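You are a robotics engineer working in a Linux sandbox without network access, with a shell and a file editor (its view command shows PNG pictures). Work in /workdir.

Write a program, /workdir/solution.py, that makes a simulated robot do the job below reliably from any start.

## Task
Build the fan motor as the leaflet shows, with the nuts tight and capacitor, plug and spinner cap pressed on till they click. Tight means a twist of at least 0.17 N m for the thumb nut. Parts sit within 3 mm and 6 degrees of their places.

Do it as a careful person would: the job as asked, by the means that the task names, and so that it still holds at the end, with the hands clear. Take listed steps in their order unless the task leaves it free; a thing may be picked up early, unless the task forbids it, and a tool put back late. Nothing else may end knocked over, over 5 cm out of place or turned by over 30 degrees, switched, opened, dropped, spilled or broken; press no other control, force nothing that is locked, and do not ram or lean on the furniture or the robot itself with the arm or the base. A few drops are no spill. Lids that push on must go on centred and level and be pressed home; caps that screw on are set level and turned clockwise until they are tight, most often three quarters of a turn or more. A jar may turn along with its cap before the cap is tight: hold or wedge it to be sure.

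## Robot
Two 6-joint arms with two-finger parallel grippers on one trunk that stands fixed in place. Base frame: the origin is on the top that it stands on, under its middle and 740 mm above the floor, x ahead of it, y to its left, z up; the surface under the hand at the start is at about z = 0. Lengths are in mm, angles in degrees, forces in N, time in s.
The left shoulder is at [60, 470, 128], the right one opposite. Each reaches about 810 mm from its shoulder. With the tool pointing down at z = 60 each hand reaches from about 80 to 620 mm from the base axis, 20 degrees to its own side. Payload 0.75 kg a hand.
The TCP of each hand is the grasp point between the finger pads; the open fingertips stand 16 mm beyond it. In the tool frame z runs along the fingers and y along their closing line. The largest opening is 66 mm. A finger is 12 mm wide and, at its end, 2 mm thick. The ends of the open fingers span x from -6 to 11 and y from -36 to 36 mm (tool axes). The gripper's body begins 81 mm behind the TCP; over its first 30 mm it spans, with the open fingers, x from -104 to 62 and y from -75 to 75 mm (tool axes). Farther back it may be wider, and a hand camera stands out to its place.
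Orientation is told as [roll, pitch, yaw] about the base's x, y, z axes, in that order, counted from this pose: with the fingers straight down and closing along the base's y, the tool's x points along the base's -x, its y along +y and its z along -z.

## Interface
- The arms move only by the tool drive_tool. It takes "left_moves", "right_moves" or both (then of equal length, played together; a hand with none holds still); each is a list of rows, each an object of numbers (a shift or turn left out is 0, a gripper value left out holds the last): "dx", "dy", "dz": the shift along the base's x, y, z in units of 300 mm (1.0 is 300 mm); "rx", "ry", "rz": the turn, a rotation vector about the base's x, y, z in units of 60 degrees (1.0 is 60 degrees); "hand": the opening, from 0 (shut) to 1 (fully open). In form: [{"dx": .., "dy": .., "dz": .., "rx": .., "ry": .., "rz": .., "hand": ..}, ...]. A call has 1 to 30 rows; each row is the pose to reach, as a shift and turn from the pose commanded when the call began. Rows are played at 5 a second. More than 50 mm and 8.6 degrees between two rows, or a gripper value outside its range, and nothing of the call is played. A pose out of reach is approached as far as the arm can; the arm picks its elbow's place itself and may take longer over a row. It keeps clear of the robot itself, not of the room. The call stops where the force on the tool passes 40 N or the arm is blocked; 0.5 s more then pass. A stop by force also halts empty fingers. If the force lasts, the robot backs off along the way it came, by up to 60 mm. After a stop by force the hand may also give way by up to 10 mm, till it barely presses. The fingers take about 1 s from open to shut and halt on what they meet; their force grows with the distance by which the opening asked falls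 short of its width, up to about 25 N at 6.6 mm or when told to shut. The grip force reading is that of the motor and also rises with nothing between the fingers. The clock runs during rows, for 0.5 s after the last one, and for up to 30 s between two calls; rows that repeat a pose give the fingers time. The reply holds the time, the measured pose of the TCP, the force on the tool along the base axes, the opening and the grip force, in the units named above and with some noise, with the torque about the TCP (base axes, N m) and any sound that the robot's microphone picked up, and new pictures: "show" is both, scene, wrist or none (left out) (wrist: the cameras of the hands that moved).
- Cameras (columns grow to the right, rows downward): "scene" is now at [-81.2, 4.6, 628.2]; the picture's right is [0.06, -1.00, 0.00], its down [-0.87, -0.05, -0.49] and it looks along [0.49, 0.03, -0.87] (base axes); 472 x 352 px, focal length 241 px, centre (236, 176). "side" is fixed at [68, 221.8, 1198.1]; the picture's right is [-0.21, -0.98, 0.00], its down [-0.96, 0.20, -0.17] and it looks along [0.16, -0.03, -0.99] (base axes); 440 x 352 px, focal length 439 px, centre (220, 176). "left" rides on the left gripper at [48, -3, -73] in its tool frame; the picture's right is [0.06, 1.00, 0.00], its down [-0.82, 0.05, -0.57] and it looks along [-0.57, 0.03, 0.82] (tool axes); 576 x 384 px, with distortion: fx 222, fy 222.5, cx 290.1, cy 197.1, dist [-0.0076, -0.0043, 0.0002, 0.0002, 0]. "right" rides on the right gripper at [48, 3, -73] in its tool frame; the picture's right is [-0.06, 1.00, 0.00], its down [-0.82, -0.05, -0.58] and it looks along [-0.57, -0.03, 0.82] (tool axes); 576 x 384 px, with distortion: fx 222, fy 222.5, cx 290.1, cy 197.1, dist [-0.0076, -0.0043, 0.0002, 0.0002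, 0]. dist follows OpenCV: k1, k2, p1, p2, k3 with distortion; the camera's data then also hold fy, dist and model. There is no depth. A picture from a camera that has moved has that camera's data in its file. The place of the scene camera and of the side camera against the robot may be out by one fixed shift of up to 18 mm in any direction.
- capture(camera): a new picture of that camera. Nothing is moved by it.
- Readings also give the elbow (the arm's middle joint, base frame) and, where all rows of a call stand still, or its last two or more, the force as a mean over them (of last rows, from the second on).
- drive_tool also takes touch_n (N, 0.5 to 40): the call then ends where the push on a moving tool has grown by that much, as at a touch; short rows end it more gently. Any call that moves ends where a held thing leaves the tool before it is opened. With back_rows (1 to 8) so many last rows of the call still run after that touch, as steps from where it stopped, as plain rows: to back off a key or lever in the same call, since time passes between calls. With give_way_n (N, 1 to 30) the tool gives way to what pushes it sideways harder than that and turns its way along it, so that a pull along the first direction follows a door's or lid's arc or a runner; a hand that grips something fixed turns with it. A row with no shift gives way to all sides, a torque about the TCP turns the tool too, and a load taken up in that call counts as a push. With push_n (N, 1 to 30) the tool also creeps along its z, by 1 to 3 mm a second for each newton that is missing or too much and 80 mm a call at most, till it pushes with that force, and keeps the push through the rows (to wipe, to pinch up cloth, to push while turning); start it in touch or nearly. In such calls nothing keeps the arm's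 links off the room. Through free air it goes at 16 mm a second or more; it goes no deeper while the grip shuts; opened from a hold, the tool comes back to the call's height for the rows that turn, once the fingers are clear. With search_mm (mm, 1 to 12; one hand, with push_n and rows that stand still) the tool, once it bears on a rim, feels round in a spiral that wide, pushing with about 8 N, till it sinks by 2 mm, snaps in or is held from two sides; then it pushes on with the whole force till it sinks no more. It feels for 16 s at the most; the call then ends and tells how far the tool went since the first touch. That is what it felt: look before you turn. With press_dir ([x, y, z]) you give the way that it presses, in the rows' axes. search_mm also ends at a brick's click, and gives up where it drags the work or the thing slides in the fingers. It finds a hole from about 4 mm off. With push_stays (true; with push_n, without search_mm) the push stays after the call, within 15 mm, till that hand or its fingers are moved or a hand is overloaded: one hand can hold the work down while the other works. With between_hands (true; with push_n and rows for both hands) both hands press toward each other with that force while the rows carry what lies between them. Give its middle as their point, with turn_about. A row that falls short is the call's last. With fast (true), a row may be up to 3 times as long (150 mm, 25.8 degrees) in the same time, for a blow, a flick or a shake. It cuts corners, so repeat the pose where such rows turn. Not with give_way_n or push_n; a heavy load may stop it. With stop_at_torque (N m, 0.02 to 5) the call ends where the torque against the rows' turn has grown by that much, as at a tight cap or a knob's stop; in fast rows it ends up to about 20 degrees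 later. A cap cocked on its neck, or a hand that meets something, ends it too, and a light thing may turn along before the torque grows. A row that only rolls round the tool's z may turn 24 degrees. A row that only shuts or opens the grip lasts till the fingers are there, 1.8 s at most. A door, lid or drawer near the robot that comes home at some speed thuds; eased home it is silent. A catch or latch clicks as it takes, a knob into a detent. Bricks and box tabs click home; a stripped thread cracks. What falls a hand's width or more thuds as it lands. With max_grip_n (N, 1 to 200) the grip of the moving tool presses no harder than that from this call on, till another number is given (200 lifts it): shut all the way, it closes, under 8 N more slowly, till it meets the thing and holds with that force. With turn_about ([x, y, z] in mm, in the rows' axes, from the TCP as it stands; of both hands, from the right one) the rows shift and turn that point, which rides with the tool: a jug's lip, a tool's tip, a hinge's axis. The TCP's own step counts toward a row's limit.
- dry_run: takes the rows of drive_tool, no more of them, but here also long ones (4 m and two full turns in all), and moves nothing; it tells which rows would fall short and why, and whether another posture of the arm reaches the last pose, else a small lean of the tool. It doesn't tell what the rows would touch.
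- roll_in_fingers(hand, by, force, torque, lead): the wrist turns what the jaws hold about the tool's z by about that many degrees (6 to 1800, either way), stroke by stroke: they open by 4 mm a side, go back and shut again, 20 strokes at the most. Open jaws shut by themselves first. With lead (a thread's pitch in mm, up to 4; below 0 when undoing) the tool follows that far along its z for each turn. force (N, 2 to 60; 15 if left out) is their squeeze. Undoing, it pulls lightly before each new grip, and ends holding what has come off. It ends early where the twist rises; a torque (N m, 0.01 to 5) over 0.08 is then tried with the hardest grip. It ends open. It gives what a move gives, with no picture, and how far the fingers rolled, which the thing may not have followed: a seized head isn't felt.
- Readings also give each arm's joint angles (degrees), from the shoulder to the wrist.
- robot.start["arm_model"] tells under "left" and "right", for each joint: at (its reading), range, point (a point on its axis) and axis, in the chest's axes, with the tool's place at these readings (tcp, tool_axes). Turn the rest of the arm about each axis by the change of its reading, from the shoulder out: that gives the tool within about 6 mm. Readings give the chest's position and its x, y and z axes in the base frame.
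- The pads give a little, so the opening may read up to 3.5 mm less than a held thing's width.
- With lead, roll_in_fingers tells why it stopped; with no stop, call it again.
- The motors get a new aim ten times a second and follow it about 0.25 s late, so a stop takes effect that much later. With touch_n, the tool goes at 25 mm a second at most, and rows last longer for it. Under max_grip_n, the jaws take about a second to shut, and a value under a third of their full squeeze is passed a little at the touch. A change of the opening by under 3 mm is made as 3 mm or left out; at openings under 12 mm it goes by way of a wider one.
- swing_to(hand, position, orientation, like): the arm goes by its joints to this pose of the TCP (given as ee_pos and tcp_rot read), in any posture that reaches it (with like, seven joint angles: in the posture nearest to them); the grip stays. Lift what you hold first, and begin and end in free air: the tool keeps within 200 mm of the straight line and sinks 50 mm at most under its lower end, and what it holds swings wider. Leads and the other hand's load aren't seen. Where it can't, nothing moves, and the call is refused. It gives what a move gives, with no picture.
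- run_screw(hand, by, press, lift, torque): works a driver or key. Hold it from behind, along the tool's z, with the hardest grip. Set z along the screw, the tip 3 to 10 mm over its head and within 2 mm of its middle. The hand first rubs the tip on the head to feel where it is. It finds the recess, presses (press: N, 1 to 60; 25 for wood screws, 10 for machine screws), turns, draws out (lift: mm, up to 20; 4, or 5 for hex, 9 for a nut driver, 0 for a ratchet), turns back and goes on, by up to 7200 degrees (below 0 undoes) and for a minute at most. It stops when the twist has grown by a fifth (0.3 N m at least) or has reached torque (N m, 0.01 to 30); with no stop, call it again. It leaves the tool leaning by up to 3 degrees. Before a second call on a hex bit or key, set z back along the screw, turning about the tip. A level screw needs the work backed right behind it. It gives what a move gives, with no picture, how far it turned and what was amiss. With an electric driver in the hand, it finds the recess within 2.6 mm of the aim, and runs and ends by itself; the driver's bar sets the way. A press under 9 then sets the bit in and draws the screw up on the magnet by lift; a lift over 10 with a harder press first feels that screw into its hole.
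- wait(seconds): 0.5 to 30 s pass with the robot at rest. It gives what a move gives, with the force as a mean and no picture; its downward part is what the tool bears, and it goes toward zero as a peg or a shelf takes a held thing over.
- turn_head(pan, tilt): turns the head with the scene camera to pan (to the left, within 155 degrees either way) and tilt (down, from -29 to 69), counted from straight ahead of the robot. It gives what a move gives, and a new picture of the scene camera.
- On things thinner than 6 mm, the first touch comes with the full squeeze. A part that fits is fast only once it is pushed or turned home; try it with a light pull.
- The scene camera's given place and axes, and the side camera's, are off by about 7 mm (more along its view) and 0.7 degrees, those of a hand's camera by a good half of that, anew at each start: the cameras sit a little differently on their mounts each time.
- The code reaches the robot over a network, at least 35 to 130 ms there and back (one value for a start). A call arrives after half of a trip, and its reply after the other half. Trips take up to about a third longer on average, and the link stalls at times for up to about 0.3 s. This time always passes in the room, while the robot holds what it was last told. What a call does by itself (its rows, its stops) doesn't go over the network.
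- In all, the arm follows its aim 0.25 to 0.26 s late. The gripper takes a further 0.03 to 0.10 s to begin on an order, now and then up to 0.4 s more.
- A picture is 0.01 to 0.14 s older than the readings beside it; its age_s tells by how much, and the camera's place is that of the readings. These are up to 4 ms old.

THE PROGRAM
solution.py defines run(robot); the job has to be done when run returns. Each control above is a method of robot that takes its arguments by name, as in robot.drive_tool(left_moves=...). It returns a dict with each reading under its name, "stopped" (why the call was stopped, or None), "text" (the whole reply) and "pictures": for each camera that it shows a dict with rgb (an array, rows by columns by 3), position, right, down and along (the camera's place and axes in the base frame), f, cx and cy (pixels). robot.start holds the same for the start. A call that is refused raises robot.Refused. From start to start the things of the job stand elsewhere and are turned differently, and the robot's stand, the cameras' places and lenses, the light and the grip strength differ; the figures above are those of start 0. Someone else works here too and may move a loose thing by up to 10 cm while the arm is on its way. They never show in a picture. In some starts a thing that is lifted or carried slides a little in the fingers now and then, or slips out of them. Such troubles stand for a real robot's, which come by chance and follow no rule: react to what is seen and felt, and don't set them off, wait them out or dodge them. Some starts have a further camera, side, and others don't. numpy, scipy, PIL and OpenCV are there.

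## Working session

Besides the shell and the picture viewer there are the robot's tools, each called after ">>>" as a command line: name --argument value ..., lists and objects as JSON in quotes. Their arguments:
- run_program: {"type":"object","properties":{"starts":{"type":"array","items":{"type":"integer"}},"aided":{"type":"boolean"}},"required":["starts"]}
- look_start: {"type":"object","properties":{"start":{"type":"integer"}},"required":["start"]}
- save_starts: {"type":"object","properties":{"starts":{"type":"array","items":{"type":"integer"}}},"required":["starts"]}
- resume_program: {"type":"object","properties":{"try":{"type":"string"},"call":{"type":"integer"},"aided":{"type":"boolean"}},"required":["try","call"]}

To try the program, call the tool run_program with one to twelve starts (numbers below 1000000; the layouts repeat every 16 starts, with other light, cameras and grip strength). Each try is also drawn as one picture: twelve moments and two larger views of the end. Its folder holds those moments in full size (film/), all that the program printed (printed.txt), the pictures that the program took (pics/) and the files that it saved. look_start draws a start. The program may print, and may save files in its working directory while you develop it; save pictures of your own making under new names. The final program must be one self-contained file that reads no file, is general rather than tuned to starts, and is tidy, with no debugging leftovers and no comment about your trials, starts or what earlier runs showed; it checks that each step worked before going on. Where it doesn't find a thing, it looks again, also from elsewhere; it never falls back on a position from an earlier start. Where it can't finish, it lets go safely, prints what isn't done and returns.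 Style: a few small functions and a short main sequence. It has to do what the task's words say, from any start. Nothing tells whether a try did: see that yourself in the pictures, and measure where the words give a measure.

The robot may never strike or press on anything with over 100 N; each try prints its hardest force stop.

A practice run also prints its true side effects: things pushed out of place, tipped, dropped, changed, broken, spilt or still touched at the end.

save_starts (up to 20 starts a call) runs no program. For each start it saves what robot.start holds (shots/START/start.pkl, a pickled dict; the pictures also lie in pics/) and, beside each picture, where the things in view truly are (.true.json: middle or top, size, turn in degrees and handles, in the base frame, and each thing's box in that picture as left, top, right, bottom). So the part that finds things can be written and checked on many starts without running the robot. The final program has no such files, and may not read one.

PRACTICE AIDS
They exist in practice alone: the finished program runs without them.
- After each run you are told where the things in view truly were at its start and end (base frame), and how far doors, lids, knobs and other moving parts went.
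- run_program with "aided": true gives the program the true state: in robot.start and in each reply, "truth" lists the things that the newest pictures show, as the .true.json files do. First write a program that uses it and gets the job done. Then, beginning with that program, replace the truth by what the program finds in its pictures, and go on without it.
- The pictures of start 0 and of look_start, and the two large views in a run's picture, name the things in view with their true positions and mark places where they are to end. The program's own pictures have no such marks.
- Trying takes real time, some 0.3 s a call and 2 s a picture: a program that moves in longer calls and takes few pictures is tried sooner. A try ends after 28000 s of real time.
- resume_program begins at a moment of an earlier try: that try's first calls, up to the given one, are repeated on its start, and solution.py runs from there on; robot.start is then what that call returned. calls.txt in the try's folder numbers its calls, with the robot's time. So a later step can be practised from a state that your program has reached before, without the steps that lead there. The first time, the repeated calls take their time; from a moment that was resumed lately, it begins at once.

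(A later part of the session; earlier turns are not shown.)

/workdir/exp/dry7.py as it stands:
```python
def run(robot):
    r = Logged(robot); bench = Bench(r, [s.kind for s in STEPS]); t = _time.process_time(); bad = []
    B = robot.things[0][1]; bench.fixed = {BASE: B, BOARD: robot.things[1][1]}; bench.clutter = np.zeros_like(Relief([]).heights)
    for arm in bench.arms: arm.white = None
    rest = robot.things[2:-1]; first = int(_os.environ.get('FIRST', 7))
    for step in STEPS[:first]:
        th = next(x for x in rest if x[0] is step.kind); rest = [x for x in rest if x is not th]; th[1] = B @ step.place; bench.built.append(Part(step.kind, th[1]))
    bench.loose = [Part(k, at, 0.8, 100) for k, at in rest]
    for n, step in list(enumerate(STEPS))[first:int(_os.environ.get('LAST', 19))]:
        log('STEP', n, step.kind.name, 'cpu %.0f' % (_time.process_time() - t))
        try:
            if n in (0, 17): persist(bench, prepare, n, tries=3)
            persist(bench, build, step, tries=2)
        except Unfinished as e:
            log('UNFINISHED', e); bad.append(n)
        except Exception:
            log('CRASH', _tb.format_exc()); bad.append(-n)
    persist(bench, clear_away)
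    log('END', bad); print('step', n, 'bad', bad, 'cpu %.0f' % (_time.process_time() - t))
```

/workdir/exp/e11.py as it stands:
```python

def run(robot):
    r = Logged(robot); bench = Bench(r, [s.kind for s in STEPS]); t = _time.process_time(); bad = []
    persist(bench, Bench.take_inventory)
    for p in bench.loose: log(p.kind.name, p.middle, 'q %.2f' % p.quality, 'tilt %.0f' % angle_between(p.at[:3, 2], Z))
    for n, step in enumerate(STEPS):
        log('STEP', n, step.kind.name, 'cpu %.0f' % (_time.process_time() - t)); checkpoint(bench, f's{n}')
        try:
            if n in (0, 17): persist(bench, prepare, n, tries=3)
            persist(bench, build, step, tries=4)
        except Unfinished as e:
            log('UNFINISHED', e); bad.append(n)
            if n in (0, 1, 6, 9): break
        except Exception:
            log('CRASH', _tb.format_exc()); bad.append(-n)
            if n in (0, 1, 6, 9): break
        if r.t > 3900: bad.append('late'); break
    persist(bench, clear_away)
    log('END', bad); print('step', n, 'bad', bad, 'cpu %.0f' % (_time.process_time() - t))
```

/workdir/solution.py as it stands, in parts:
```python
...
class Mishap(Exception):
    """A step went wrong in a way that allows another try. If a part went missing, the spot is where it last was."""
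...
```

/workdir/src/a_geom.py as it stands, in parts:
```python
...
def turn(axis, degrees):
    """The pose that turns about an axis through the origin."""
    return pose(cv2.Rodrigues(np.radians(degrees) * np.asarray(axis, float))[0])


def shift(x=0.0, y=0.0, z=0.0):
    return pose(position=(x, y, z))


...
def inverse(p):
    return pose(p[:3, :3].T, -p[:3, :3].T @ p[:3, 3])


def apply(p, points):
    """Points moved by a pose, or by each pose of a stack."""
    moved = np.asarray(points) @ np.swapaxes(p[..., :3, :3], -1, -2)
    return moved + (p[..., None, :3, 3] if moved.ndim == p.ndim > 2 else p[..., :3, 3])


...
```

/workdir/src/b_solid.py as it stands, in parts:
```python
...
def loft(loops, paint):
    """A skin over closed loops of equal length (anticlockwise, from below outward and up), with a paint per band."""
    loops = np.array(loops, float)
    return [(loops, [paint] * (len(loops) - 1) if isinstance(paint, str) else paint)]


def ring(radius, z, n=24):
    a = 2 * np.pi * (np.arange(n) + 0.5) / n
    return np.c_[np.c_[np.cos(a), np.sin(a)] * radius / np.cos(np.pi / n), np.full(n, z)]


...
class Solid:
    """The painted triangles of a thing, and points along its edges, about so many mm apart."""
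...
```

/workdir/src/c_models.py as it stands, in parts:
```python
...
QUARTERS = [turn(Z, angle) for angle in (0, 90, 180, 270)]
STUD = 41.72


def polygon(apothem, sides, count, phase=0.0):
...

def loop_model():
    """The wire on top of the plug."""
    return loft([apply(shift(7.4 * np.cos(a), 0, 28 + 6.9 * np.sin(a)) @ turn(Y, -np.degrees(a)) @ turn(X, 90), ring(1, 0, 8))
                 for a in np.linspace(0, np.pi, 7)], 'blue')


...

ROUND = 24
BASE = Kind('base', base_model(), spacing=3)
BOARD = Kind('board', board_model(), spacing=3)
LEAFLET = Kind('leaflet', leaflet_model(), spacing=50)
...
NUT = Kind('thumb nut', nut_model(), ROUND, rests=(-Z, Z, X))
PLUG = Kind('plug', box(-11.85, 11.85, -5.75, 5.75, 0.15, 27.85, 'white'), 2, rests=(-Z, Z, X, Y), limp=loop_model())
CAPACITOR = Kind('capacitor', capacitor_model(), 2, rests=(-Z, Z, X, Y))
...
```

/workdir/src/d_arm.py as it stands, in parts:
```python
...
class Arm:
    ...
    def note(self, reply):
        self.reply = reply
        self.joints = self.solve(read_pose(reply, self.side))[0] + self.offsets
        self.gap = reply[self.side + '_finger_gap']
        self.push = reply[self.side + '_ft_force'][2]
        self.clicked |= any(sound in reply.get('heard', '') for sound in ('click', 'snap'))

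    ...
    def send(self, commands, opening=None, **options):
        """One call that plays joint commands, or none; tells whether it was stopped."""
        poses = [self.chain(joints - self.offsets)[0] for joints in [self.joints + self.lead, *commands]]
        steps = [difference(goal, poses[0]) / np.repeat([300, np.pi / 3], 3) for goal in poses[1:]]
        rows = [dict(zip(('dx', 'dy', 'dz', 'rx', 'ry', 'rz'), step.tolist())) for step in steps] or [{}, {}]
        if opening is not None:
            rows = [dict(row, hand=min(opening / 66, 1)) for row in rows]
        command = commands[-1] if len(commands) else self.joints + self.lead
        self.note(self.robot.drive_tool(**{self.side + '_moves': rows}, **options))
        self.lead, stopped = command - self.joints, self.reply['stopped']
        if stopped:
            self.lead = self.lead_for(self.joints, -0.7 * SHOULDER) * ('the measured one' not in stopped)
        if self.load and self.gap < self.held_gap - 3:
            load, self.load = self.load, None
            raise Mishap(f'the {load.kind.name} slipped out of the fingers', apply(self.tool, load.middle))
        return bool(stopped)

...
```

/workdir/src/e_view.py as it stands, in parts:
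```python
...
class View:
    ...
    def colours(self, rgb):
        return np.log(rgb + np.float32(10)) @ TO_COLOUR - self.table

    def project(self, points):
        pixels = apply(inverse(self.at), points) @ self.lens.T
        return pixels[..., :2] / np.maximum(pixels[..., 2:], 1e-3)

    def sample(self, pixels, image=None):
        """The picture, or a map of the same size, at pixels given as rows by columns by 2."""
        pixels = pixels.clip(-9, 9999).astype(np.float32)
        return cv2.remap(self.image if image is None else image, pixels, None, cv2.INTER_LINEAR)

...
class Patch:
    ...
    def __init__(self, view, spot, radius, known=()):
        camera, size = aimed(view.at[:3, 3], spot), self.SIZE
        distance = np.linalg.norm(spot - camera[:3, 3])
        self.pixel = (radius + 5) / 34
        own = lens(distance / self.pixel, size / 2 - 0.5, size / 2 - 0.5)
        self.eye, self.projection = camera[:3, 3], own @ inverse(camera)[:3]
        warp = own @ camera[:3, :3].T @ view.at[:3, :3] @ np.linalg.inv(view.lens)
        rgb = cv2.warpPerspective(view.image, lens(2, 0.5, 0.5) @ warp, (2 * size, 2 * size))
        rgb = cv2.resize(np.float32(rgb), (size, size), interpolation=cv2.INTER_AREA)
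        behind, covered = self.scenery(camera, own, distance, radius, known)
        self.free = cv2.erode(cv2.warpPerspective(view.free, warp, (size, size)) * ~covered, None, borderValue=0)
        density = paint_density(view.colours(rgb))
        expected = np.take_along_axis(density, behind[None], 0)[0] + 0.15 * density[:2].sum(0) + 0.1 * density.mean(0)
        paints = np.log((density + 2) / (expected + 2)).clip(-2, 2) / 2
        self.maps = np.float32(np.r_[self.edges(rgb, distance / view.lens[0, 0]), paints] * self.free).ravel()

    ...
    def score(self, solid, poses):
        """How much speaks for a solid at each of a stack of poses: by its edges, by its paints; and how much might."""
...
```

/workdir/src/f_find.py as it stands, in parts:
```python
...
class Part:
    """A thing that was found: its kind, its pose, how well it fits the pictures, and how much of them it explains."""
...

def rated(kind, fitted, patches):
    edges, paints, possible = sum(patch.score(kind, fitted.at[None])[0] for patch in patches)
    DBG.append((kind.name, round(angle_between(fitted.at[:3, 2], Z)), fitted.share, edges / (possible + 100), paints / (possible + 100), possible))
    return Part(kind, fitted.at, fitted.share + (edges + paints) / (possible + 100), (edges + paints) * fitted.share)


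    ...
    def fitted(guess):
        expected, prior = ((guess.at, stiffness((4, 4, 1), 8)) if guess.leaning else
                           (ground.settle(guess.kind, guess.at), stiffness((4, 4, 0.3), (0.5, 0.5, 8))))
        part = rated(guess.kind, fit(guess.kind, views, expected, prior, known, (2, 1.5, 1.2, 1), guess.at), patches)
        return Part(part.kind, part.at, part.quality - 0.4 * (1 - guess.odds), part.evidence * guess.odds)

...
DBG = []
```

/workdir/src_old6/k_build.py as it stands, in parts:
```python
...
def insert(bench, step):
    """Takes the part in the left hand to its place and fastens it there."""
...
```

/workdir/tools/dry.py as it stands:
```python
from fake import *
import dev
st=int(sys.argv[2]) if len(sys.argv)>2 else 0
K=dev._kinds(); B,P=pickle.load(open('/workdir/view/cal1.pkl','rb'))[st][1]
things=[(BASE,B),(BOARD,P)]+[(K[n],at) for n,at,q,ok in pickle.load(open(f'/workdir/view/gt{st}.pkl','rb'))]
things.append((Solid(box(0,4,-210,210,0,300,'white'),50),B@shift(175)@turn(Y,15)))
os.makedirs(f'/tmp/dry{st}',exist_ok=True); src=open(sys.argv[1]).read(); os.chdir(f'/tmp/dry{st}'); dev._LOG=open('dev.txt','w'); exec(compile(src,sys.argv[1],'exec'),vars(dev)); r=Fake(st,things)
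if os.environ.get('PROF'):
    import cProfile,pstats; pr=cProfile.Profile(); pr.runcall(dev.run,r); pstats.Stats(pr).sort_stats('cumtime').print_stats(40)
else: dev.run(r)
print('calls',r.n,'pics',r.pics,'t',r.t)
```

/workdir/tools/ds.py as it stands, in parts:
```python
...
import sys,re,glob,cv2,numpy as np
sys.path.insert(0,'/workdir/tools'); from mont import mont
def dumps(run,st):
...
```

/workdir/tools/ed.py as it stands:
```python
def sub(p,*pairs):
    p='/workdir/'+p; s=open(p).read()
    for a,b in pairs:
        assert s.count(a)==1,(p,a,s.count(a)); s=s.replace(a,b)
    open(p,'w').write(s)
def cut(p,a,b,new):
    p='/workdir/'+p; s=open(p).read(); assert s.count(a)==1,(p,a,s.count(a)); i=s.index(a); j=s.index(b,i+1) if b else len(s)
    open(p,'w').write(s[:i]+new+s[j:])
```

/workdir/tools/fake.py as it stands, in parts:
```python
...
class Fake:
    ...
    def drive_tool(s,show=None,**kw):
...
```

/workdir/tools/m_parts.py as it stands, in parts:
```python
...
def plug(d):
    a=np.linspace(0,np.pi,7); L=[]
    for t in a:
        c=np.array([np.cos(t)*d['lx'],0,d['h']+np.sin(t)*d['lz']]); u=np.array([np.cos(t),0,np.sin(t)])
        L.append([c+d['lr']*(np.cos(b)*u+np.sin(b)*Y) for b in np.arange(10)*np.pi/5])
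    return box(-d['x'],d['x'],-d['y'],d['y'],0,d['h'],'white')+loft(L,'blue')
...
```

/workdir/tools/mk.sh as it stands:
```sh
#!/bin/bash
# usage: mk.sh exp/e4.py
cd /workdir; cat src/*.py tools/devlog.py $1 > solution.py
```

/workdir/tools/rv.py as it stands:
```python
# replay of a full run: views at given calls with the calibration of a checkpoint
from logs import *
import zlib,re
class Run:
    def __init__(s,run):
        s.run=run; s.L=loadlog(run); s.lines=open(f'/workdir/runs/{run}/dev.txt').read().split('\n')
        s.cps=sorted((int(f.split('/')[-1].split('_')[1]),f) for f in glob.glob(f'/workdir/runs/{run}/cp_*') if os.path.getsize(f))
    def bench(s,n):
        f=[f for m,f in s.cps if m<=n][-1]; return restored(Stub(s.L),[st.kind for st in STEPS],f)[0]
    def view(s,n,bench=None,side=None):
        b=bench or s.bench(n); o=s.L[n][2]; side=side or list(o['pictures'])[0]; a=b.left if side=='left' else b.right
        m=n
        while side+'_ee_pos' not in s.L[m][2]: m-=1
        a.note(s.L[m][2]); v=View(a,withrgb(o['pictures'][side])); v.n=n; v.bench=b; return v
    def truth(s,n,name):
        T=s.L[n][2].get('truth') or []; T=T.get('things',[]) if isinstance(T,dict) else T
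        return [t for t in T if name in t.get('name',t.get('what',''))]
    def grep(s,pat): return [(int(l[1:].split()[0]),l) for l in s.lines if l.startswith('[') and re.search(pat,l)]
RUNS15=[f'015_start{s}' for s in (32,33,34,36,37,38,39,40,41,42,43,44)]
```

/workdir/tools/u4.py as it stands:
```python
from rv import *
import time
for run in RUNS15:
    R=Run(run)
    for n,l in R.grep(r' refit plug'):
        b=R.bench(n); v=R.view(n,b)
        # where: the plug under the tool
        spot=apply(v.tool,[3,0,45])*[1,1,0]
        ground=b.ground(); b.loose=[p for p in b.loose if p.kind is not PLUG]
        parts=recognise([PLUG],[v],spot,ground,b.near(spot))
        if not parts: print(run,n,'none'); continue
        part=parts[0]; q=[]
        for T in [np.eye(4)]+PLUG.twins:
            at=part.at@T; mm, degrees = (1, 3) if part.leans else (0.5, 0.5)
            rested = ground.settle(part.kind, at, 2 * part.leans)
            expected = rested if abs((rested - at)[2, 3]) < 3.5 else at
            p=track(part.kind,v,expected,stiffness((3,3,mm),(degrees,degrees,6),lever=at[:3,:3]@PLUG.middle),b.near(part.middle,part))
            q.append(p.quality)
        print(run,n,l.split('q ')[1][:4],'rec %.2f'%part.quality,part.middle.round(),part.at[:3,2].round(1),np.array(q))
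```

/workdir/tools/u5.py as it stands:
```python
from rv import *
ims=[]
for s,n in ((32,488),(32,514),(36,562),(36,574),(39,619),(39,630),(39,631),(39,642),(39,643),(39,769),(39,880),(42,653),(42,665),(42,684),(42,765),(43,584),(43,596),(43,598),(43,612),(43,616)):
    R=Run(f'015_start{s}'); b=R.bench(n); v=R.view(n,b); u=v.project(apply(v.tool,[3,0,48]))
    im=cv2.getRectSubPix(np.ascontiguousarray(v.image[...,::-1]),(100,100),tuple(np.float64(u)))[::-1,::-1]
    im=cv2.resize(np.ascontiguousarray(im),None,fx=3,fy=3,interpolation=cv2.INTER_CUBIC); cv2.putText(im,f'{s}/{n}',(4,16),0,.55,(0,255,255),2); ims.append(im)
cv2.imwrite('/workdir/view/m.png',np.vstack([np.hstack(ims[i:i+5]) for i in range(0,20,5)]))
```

```bash
cd /workdir; cat > /tmp/e.py <<'EOF'
import sys; sys.path.insert(0,'/workdir/tools')
from ed import *
sub('src/c_models.py',
("""shift(7.4 * np.cos(a), 0, 28 + 6.9 * np.sin(a)) @ turn(Y, -np.degrees(a)) @ turn(X, 90), ring(1, 0, 8))
                 for a in np.linspace(0, np.pi, 7)], 'blue')""","""shift(z=28) @ turn(Y, -angle) @ shift(6.8), ring(1.2, 0, 12)) for angle in range(0, 181, 30)], 'blue')"""),
("ROUND = 24\n","ROUND = 24\nLOOP = Solid(loop_model())\n"))
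sub('src/f_find.py',
("""    DBG.append((kind.name, round""","""    loop = np.mean([patch.score(LOOP, fitted.at[None])[0] for patch in patches], axis=0) * (kind is PLUG)
    DBG.append((kind.name, round"""),
("""    return Part(kind, fitted.at, fitted.share + (edges + paints) / (possible + 100), (edges + paints) * fitted.share)""",
"""    share = fitted.share + 3 * max(loop[1], 0) / (loop[2] + 5)
    return Part(kind, fitted.at, share + (edges + paints) / (possible + 100), (edges + paints) * share)"""),
("def rated(kind, fitted, patches):\n","def rated(kind, fitted, patches):\n    \"\"\"A fit as a part. The plug's blue loop counts extra, as nothing else tells its ends apart.\"\"\"\n"))
EOF
python3 /tmp/e.py; cd tools; python3 u4.py | cut -c10-
```

```text
32 488 1.22 rec 1.10 [ 234. -281.   14.] [-0.  -0.8 -0.6] [1.22 0.98 1.01]
32 499 1.26 rec 1.17 [136. -50.   6.] [ 1. -0. -0.] [1.22 1.01 1.03]
32 503 1.04 rec 1.28 [135. -49.   6.] [ 1. -0. -0.] [1.26 0.95 0.95]
32 514 1.12 rec 1.22 [148. 144.  14.] [ 0. -0.  1.] [1.26 1.   1.01]
32 517 0.68 rec 0.73 [146. 142.  14.] [ 0. -0.  1.] [0.7  0.73 0.67]
36 562 1.07 rec 1.31 [ 107. -119.    6.] [1.  0.2 0. ] [1.3  0.96 0.97]
36 574 1.08 rec 1.34 [137. -57.  14.] [-0.  0.  1.] [1.33 0.91 0.92]
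36 578 0.56 rec 0.57 [130. -60.  14.] [ 0.  0. -1.] [0.64 0.59 0.56]
36 579 0.58 rec 0.71 [130. -60.  14.] [0. 0. 1.] [0.71 0.62 0.66]
39 619 1.17 rec 1.45 [105.  75.   6.] [-0.9 -0.5 -0. ] [1.42 1.08 1.08]
39 630 1.20 rec 1.45 [113. 150.   6.] [-1.  0. -0.] [1.44 1.08 1.11]
39 631 1.01 rec 1.09 [113. 149.   6.] [1. 0. 0.] [1.06 1.26 1.26]
39 642 0.92 rec 1.26 [113. 181.  14.] [-0.  0.  1.] [1.2  1.01 1.01]
39 643 1.01 rec 1.25 [113. 181.  14.] [0. 0. 1.] [1.23 1.1  1.11]
39 757 0.78 rec 0.56 [312. 195.  42.] [-0.1  0.6 -0.8] [0.67 0.63 0.6 ]
39 769 1.08 rec 1.45 [274. 294.   6.] [-1. -0. -0.] [1.42 1.07 1.08]
39 770 0.90 rec 1.02 [274. 294.   6.] [-1. -0. -0.] [1.04 0.9  0.87]
39 783 0.51 rec 0.70 [283. 318.  10.] [-0.8 -0.4  0.4] [0.72 0.54 0.56]
39 785 none
39 794 0.54 rec 0.74 [288. 293.  14.] [ 0.  0. -1.] [0.81 0.57 0.56]
39 879 0.96 rec 1.17 [313. 294.  14.] [-0.  0. -1.] [1.25 0.95 0.94]
39 880 0.98 rec 1.20 [312. 294.  14.] [-0.  0. -1.] [1.25 0.98 0.96]
42 653 0.59 rec 0.60 [ 545. -131.    6.] [ 1.   0.3 -0. ] [0.6  0.44 0.47]
42 665 0.82 rec 0.86 [254. -48.  18.] [1. 0. 0.] [0.83 0.66 0.69]
42 667 0.97 rec 1.17 [251. -49.  18.] [ 1.  0. -0.] [1.13 0.92 0.9 ]
42 678 none
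42 684 0.40 rec 0.55 [257. -47.  26.] [0. 0. 1.] [0.54 0.41 0.37]
42 689 0.45 rec 0.61 [257. -47.  26.] [ 0. -0.  1.] [0.55 0.45 0.49]
42 764 1.08 rec 1.46 [327. 288.  14.] [ 0. -0.  1.] [1.42 1.24 1.21]
42 765 1.08 rec 1.50 [327. 288.  14.] [ 0. -0.  1.] [1.5  1.25 1.25]
43 584 1.01 rec 1.32 [ 448. -319.    6.] [-0.7 -0.7 -0. ] [1.28 0.99 1.01]
43 596 0.91 rec 1.03 [316. -20.  18.] [-1. -0. -0.] [0.99 0.79 0.81]
43 598 0.71 rec 0.86 [321. -18.  21.] [ 1. -0.  0.] [0.8  0.72 0.7 ]
43 599 0.63 rec 0.74 [324. -19.  20.] [-1. -0. -0.] [0.72 0.68 0.7 ]
43 612 1.00 rec 1.32 [199. -24.  14.] [0. 0. 1.] [1.23 1.14 1.13]
43 616 1.02 rec 1.35 [197. -24.  14.] [-0.  0.  1.] [1.3  1.22 1.21]
```

```bash
cd /workdir/tools; sed -i 's/^for s,n in .*/for s,n in ((32,517),(36,578),(36,579),(42,678),(43,599)):/; s/range(0,20,5)/range(0,5,5)/; s/(100,100)/(150,150)/; s/fx=3,fy=3/fx=2,fy=2/' u5.py; python3 u5.py; cd ..; FIRST=14 LAST=15 timeout 500 python3 tools/dry.py exp/dry7.py 0 | tail -3; grep -E "MISHAP|CRASH|refit|plan |SEEN|STEP|UNFIN" /tmp/dry0/dev.txt | cut -c1-170 | tail -30
```

```text
step 14 bad [] cpu 15
calls 32 pics 8 t 78.20000000000002
[0 0s] STEP 14 plug cpu 0
[0 0s]  plan plug [ 235.02 -280.34   14.67] move right cost 4.7 lean 38 width 24 tool tilt 17
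[4 13s]    refit plug q 1.62 [1.25 1.29] [-0.    0.06  0.05  0.02 -0.04 -0.08]
[15 32s]    refit plug q 1.46 [1.12 1.11] [-0.   -0.    0.01 -0.01  0.07  0.06]
[15 32s]  plan plug [140.21 -48.03  13.86] direct left cost 0.4 lean 8 width 24 tool tilt 8
[19 49s]    refit plug q 1.63 [1.28 1.3 ] [ 0.04  0.01 -0.05  0.   -0.08  0.01]
[30 71s]  SEEN plug released at 1.9 [1.22] [-0.01  0.06  0.08  0.26 -0.69 -0.  ] sits 
```

View /workdir/view/m.png

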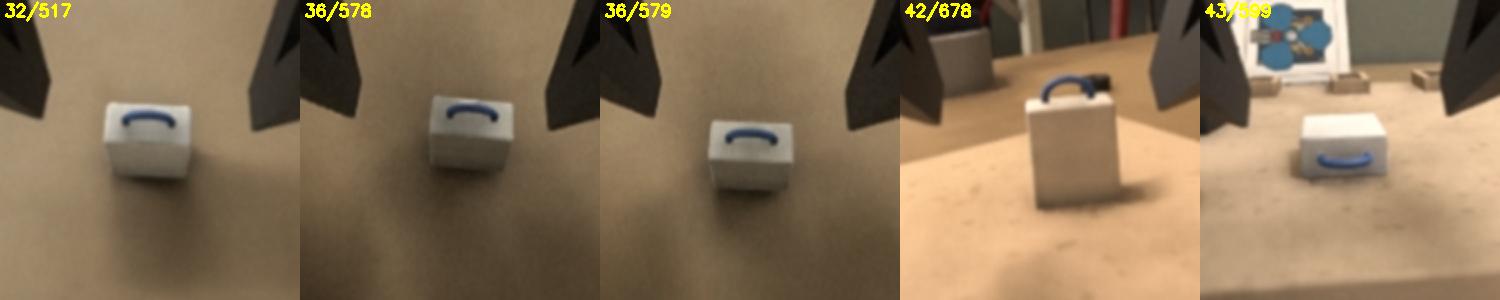

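```bash
cd /workdir; cat > /tmp/e.py <<'EOF'
import sys; sys.path.insert(0,'/workdir/tools')
from ed import *
sub('src/c_models.py',
("ROUND = 24\nLOOP = Solid(loop_model())\n","ROUND = 24\n"),
("""def loop_model():
    \"\"\"The wire on top of the plug.\"\"\"
    return loft([apply(shift(z=28) @ turn(Y, -angle) @ shift(6.8), ring(1.2, 0, 12)) for angle in range(0, 181, 30)], 'blue')

""","@@"),
("@@\n",""),
("STUD = 41.72\n","STUD = 41.72\nLOOP = np.array([shift(z=28) @ turn(Y, -angle) @ shift(6.8) for angle in range(0, 181, 30)])\n"),
("limp=loop_model())","\n            limp=loft(apply(LOOP, ring(1.2, 0, 12)), 'blue'))"),(" \n            limp","\n            limp"))
sub('src/f_find.py',
("""    loop = np.mean([patch.score(LOOP, fitted.at[None])[0] for patch in patches], axis=0) * (kind is PLUG)
""","""    blue = np.mean([patch.view.blueness(apply(fitted.at, LOOP[1:-1, :3, 3])) for patch in patches])
"""),
("3 * max(loop[1], 0) / (loop[2] + 5)","np.clip(blue - 0.4, 0, 0.25) * (kind is PLUG)"),
("DBG.append((kind.name, round","DBG.append((blue, kind.name, round"))
sub('src/e_view.py',
("    def project(self, points):","""    def blueness(self, points):
        return np.mean(self.colours(self.sample(self.project(points)[None])) @ [0, 1, -1])

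    def project(self, points):"""),
("self.eye, self.projection = camera[:3, 3], own @ inverse(camera)[:3]","self.view, self.eye, self.projection = view, camera[:3, 3], own @ inverse(camera)[:3]"))
EOF
python3 /tmp/e.py; cd tools; sed -i 's/q.append(p.quality)/q.append(p.quality); B.append(v.blueness(apply(p.at,LOOP[1:-1,:3,3])))/; s/part=parts\[0\]; q=\[\]/part=parts[0]; q=[]; B=[]/; s/np.array(q))/np.array(q),np.array(B))/' u4.py; python3 u4.py | cut -c10-
```

```text
32 488 1.22 rec 1.04 [ 234. -281.   13.] [ 0.  -0.8 -0.6] [1.25 1.01 0.99] [0.45 0.04 0.04]
32 499 1.26 rec 1.19 [136. -50.   6.] [ 1. -0. -0.] [1.24 1.02 1.04] [0.41 0.   0.  ]
32 503 1.04 rec 1.33 [135. -49.   6.] [ 1. -0. -0.] [1.29 0.95 0.94] [0.65 0.05 0.05]
32 514 1.12 rec 1.37 [149. 144.  14.] [ 0. -0.  1.] [1.35 1.01 1.  ] [0.7  0.05 0.05]
32 517 0.68 rec 0.91 [147. 142.  14.] [ 0. -0.  1.] [0.88 0.74 0.67] [0.58 0.09 0.09]
36 562 1.07 rec 1.34 [ 107. -119.    6.] [1.  0.2 0. ] [1.32 0.97 0.97] [0.65 0.06 0.06]
36 574 1.08 rec 1.33 [136. -57.  14.] [-0.  0.  1.] [1.29 0.9  0.91] [0.64 0.02 0.02]
36 578 0.56 rec 0.75 [130. -60.  14.] [0. 0. 1.] [0.73 0.56 0.63] [0.58 0.06 0.06]
36 579 0.58 rec 0.89 [130. -60.  14.] [0. 0. 1.] [0.89 0.62 0.66] [0.58 0.08 0.08]
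39 619 1.17 rec 1.42 [105.  75.   6.] [-0.9 -0.5 -0. ] [1.4  1.08 1.08] [0.71 0.06 0.06]
39 630 1.20 rec 1.46 [113. 150.   6.] [-1.  0. -0.] [1.44 1.08 1.11] [0.72 0.03 0.04]
39 631 1.01 rec 1.27 [114. 149.   6.] [-1.  0. -0.] [1.23 1.04 1.05] [0.71 0.26 0.26]
39 642 0.92 rec 1.27 [113. 181.  14.] [-0.  0.  1.] [1.25 1.01 1.01] [0.75 0.26 0.26]
39 643 1.01 rec 1.34 [113. 181.  14.] [0. 0. 1.] [1.35 1.1  1.11] [0.75 0.17 0.17]
39 757 0.78 rec 0.63 [312. 195.  38.] [-0.  -1.   0.3] [0.66 0.5  0.49] [0.44 0.22 0.22]
39 769 1.08 rec 1.44 [274. 294.   6.] [-1. -0. -0.] [1.42 1.06 1.08] [0.72 0.1  0.09]
39 770 0.90 rec 1.18 [274. 294.   6.] [-1. -0. -0.] [1.17 0.9  0.87] [0.56 0.05 0.05]
39 783 0.51 rec 0.56 [295. 326.  13.] [-0.4  0.9 -0. ] [0.58 0.5  0.52] [0.13 0.05 0.05]
39 785 none
39 794 0.54 rec 0.75 [288. 293.  14.] [ 0.  0. -1.] [0.81 0.56 0.56] [0.11 0.25 0.25]
39 879 0.96 rec 1.17 [313. 294.  14.] [-0.  0. -1.] [1.25 0.95 0.95] [0.24 0.27 0.27]
39 880 0.98 rec 1.20 [312. 294.  14.] [-0.  0. -1.] [1.25 0.98 0.96] [0.24 0.27 0.27]
42 653 0.59 rec 0.65 [ 545. -131.    5.] [ 1.   0.3 -0. ] [0.64 0.49 0.47] [0.16 0.19 0.19]
42 665 0.82 rec 0.95 [253. -48.  18.] [1. 0. 0.] [0.83 0.67 0.69] [0.21 0.14 0.14]
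42 667 0.97 rec 1.21 [251. -49.  18.] [ 1.  0. -0.] [1.14 0.93 0.91] [0.53 0.04 0.04]
42 678 none
42 684 0.40 rec 0.70 [257. -47.  26.] [-0.  0.  1.] [0.68 0.37 0.41] [0.67 0.1  0.1 ]
42 689 0.45 rec 0.81 [257. -47.  26.] [0. 0. 1.] [0.79 0.45 0.49] [0.66 0.1  0.1 ]
42 764 1.08 rec 1.45 [327. 288.  14.] [ 0. -0.  1.] [1.42 1.24 1.21] [0.81 0.22 0.22]
42 765 1.08 rec 1.49 [327. 288.  14.] [ 0. -0.  1.] [1.46 1.25 1.25] [0.8  0.22 0.22]
43 584 1.01 rec 1.32 [ 448. -319.    6.] [-0.7 -0.7 -0. ] [1.29 0.99 1.  ] [0.61 0.03 0.03]
43 596 0.91 rec 1.12 [316. -20.  18.] [-1. -0. -0.] [1.07 0.79 0.79] [ 0.57 -0.01 -0.02]
43 598 0.71 rec 0.92 [331. -19.  19.] [-1.  0. -0.] [0.87 0.78 0.75] [0.58 0.21 0.21]
43 599 0.63 rec 0.81 [329. -20.  19.] [-1.  -0.1 -0. ] [0.84 0.67 0.69] [0.57 0.23 0.23]
43 612 1.00 rec 1.38 [199. -24.  14.] [0. 0. 1.] [1.35 1.15 1.14] [0.73 0.42 0.42]
43 616 1.02 rec 1.45 [197. -24.  14.] [-0.  0.  1.] [1.42 1.22 1.21] [0.76 0.22 0.22]
```

```bash
cd /workdir; cat > /tmp/e.py <<'EOF'
import sys; sys.path.insert(0,'/workdir/tools')
from ed import *
sub('src/d_arm.py',("""        self.note(self.robot.drive_tool(**{self.side + '_moves': rows}, **options))
""","""        try:
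            self.note(self.robot.drive_tool(**{self.side + '_moves': rows}, **options))
        except self.robot.Refused as refusal:
            raise Mishap(f'a move was refused ({refusal})')
"""))
sub('exp/e11.py',("tries=4","tries=6"),("3900","3500"))
EOF
python3 /tmp/e.py; grep -n "Refused" tools/dry.py; FIRST=0 LAST=6 timeout 550 python3 tools/dry.py exp/dry7.py 2 | tail -3; grep -E "MISHAP|CRASH|UNFIN|refit" /tmp/dry2/dev.txt | cut -c1-150 | tail -30; bash tools/mk.sh exp/e11.py; python3 -c "import ast;ast.parse(open('solution.py').read())"
```

```text
step 5 bad [3, 4, 5] cpu 76
calls 131 pics 42 t 308.4999999999999
[2 7s]    refit bearing q 1.25 [] [-0.13  0.11  0.44  0.12  0.1   1.01]
[15 35s]    refit stator yoke q 1.03 [] [ 0.    0.01 -0.    0.   -0.01  0.  ]
[31 67s]    refit red pole q 1.25 [0.66 0.73 0.44] [-0.    0.02  0.24 -0.1   0.02  0.04]
[51 101s]    refit red pole q 1.12 [0.74 0.84 0.56] [0.03 0.41 0.27 0.01 0.05 0.1 ]
[56 107s] MISHAP the fingers missed the red pole [135.59 230.43  13.44]
[62 131s]    refit red pole q 1.15 [0.91 0.97 0.8 ] [ 0.09  0.13  0.52 -0.23  0.29 -0.01]
[67 138s] MISHAP the fingers missed the red pole [135.61 230.06  14.27]
[67 138s] UNFINISHED the fingers missed the red pole
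[70 151s]    refit yellow pole q 1.08 [0.67 0.74 0.4 ] [-0.01  0.06 -0.26 -0.08  0.07 -0.  ]
[75 158s] MISHAP the fingers missed the yellow pole [ 255.2  -242.64   37.68]
[87 198s]    refit yellow pole q 1.14 [0.72 0.76 0.42] [ 0.04  0.07 -0.17  0.05  0.04  0.02]
[92 204s] MISHAP the fingers missed the yellow pole [ 358.8  -270.67   37.73]
[92 204s] UNFINISHED the fingers missed the yellow pole
[94 213s]    refit yellow pole q 1.10 [0.66 0.72 0.43] [-0.03  0.04  0.    0.22 -0.09 -0.02]
[99 220s] MISHAP the fingers missed the yellow pole [ 255.14 -242.8    37.77]
[109 254s]    refit yellow pole q 1.08 [0.7  0.75 0.36] [-0.02  0.02  0.06 -0.04  0.01  0.1 ]
[120 274s]    refit yellow pole q 1.10 [0.71 0.76 0.39] [ 0.03  0.04  0.15  0.04 -0.    0.03]
[124 293s]    refit yellow pole q 1.12 [0.65 0.69 0.4 ] [-0.    0.08 -0.11  0.08  0.06  0.04]
[129 299s] MISHAP the fingers missed the yellow pole [109.88 -11.91  25.54]
[129 299s] UNFINISHED the fingers missed the yellow pole
```

```bash
cd /workdir; sed -n '/STEP 3/,/UNFIN/p' /tmp/dry2/dev.txt | cut -c1-170 | head -30; grep -n "gap" tools/dry.py | cut -c1-240
```

```text
[49 94s] STEP 3 red pole cpu 17
[49 94s]  fitting 0.20484686197131005 0.0 13.2 0.0
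[49 94s]  plans [  inf  5.26 15.67]
[49 94s]  plan red pole [135.61 230.02  13.16] move left cost 5.3 lean 52 width 13 tool tilt 38
[51 101s]    refit red pole q 1.12 [0.74 0.84 0.56] [0.03 0.41 0.27 0.01 0.05 0.1 ]
[53 104s]     trim off [0.11 0.04 0.05] tilt [-0.01  0.    0.01] lead [ 0.13  0.57 -0.38  0.16 -0.22 -0.22] push 0.0
[53 104s]    at grip [ 0.   -0.11  0.06  0.01  0.01  0.01] push 0.0
[54 105s]    gripped gap 26.7 (width 13.2) force 0.1
[56 107s] MISHAP the fingers missed the red pole [135.59 230.43  13.44]
[59 120s]   spot [135.   245.43] red pole q 1.19 ev 379 [136. 230.  14.] t90; red pole q 1.02 ev 289 [136. 230.  14.] t90;
[59 120s]  fitting 0.13833977256041563 0.0 13.2 0.0
[59 120s]  plans [  inf  5.63 15.66]
[59 120s]  plan red pole [135.52 229.93  13.85] move left cost 5.6 lean 52 width 13 tool tilt 38
[62 131s]    refit red pole q 1.15 [0.91 0.97 0.8 ] [ 0.09  0.13  0.52 -0.23  0.29 -0.01]
[64 134s]     trim off [ 0.01 -0.01  0.04] tilt [-0.01 -0.01 -0.  ] lead [ 0.18  0.56 -0.37  0.21 -0.25 -0.25] push 0.0
[64 134s]    at grip [-0.04  0.    0.03 -0.   -0.01 -0.01] push 0.0
[65 135s]    gripped gap 26.7 (width 13.2) force 0.1
[67 138s] MISHAP the fingers missed the red pole [135.61 230.06  14.27]
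[67 138s] UNFINISHED the fingers missed the red pole
```

```bash
cd /workdir; cat tools/dry.py | cut -c1-260
```

```text
from fake import *
import dev
st=int(sys.argv[2]) if len(sys.argv)>2 else 0
K=dev._kinds(); B,P=pickle.load(open('/workdir/view/cal1.pkl','rb'))[st][1]
things=[(BASE,B),(BOARD,P)]+[(K[n],at) for n,at,q,ok in pickle.load(open(f'/workdir/view/gt{st}.pkl','rb'))]
things.append((Solid(box(0,4,-210,210,0,300,'white'),50),B@shift(175)@turn(Y,15)))
os.makedirs(f'/tmp/dry{st}',exist_ok=True); src=open(sys.argv[1]).read(); os.chdir(f'/tmp/dry{st}'); dev._LOG=open('dev.txt','w'); exec(compile(src,sys.argv[1],'exec'),vars(dev)); r=Fake(st,things)
if os.environ.get('PROF'):
    import cProfile,pstats; pr=cProfile.Profile(); pr.runcall(dev.run,r); pstats.Stats(pr).sort_stats('cumtime').print_stats(40)
else: dev.run(r)
print('calls',r.n,'pics',r.pics,'t',r.t)
```

```bash
cd /workdir; grep -n -B1 -A8 "hand" tools/fake.py | cut -c1-260 | sed -n 1,50p
```

```text
57-                if h in s.held: s.held[h][0][1]=p@s.held[h][1]
58:                if 'hand' in r: s.grip(h,66*r['hand'])
59-            s.t+=len(rows)*.2+.5
60-        o=s.out(moved if show=='wrist' else None)
61-        if 'stop_at_torque' in kw:
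62-            t=s.held['left'][0]; down=(inverse(s.things[0][1])@t[1])[2,3]<97.5
63-            if down: o['stopped']='torque'
64-            else: s.turns[id(t)]=s.turns.get(id(t),0)+1
65-        return o
66-    def capture(s,camera): return dict(pictures=s.picture(camera))
```

```bash
cd /workdir; grep -n -A16 "def grip" tools/fake.py | cut -c1-260
```

```text
34:    def grip(s,h,gap):
35-        if (gap<1 or abs(gap-19.5)<.01) and h not in s.held:
36-            tip=apply(s.c[h],[3,0,13]); t=min(s.things[2:],key=lambda t:np.linalg.norm(apply(t[1],t[0].points)-tip,axis=1).min())
37-            q=apply(inverse(s.c[h])@t[1],t[0].points); q=q[(abs(q[:,0]-3)<15)&(abs(q[:,2]-8)<14)&(abs(q[:,1])<25)]
38-            if len(q): s.held[h]=(t,inverse(s.c[h])@t[1],np.ptp(q[:,1]))
39-        elif gap>=1 and abs(gap-19.5)>.01 and h in s.held:
40-            t=s.held.pop(h)[0]; low=apply(t[1],t[0].hull)[:,2].min()
41-            if low<8: t[1]=shift(z=-low)@t[1]
42-            for st in STEPS:
43-                p=s.things[0][1]@st.place; a=(p@t[0].alike); a=a[np.argmin(np.linalg.norm((a-t[1])[:,:3]*[30,30,30,1],axis=(1,2)))]
44-                if st.kind is t[0] and np.linalg.norm((a-t[1])[:3,3])<13: t[1]=shift(z=max(5.5-1.2*s.turns.get(id(t),0),0)*(st.kind is NUT))@a
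45-        s.o[h+'_finger_gap']=s.held[h][2]-1 if h in s.held else gap
46-    def drive_tool(s,show=None,**kw):
47-        for h in s.c:
48-            rows=kw.get(h+'_moves')
49-            if rows is None: continue
50-            assert 1<=len(rows)<=30; last=c0=s.cmd[h]; moved=h
```

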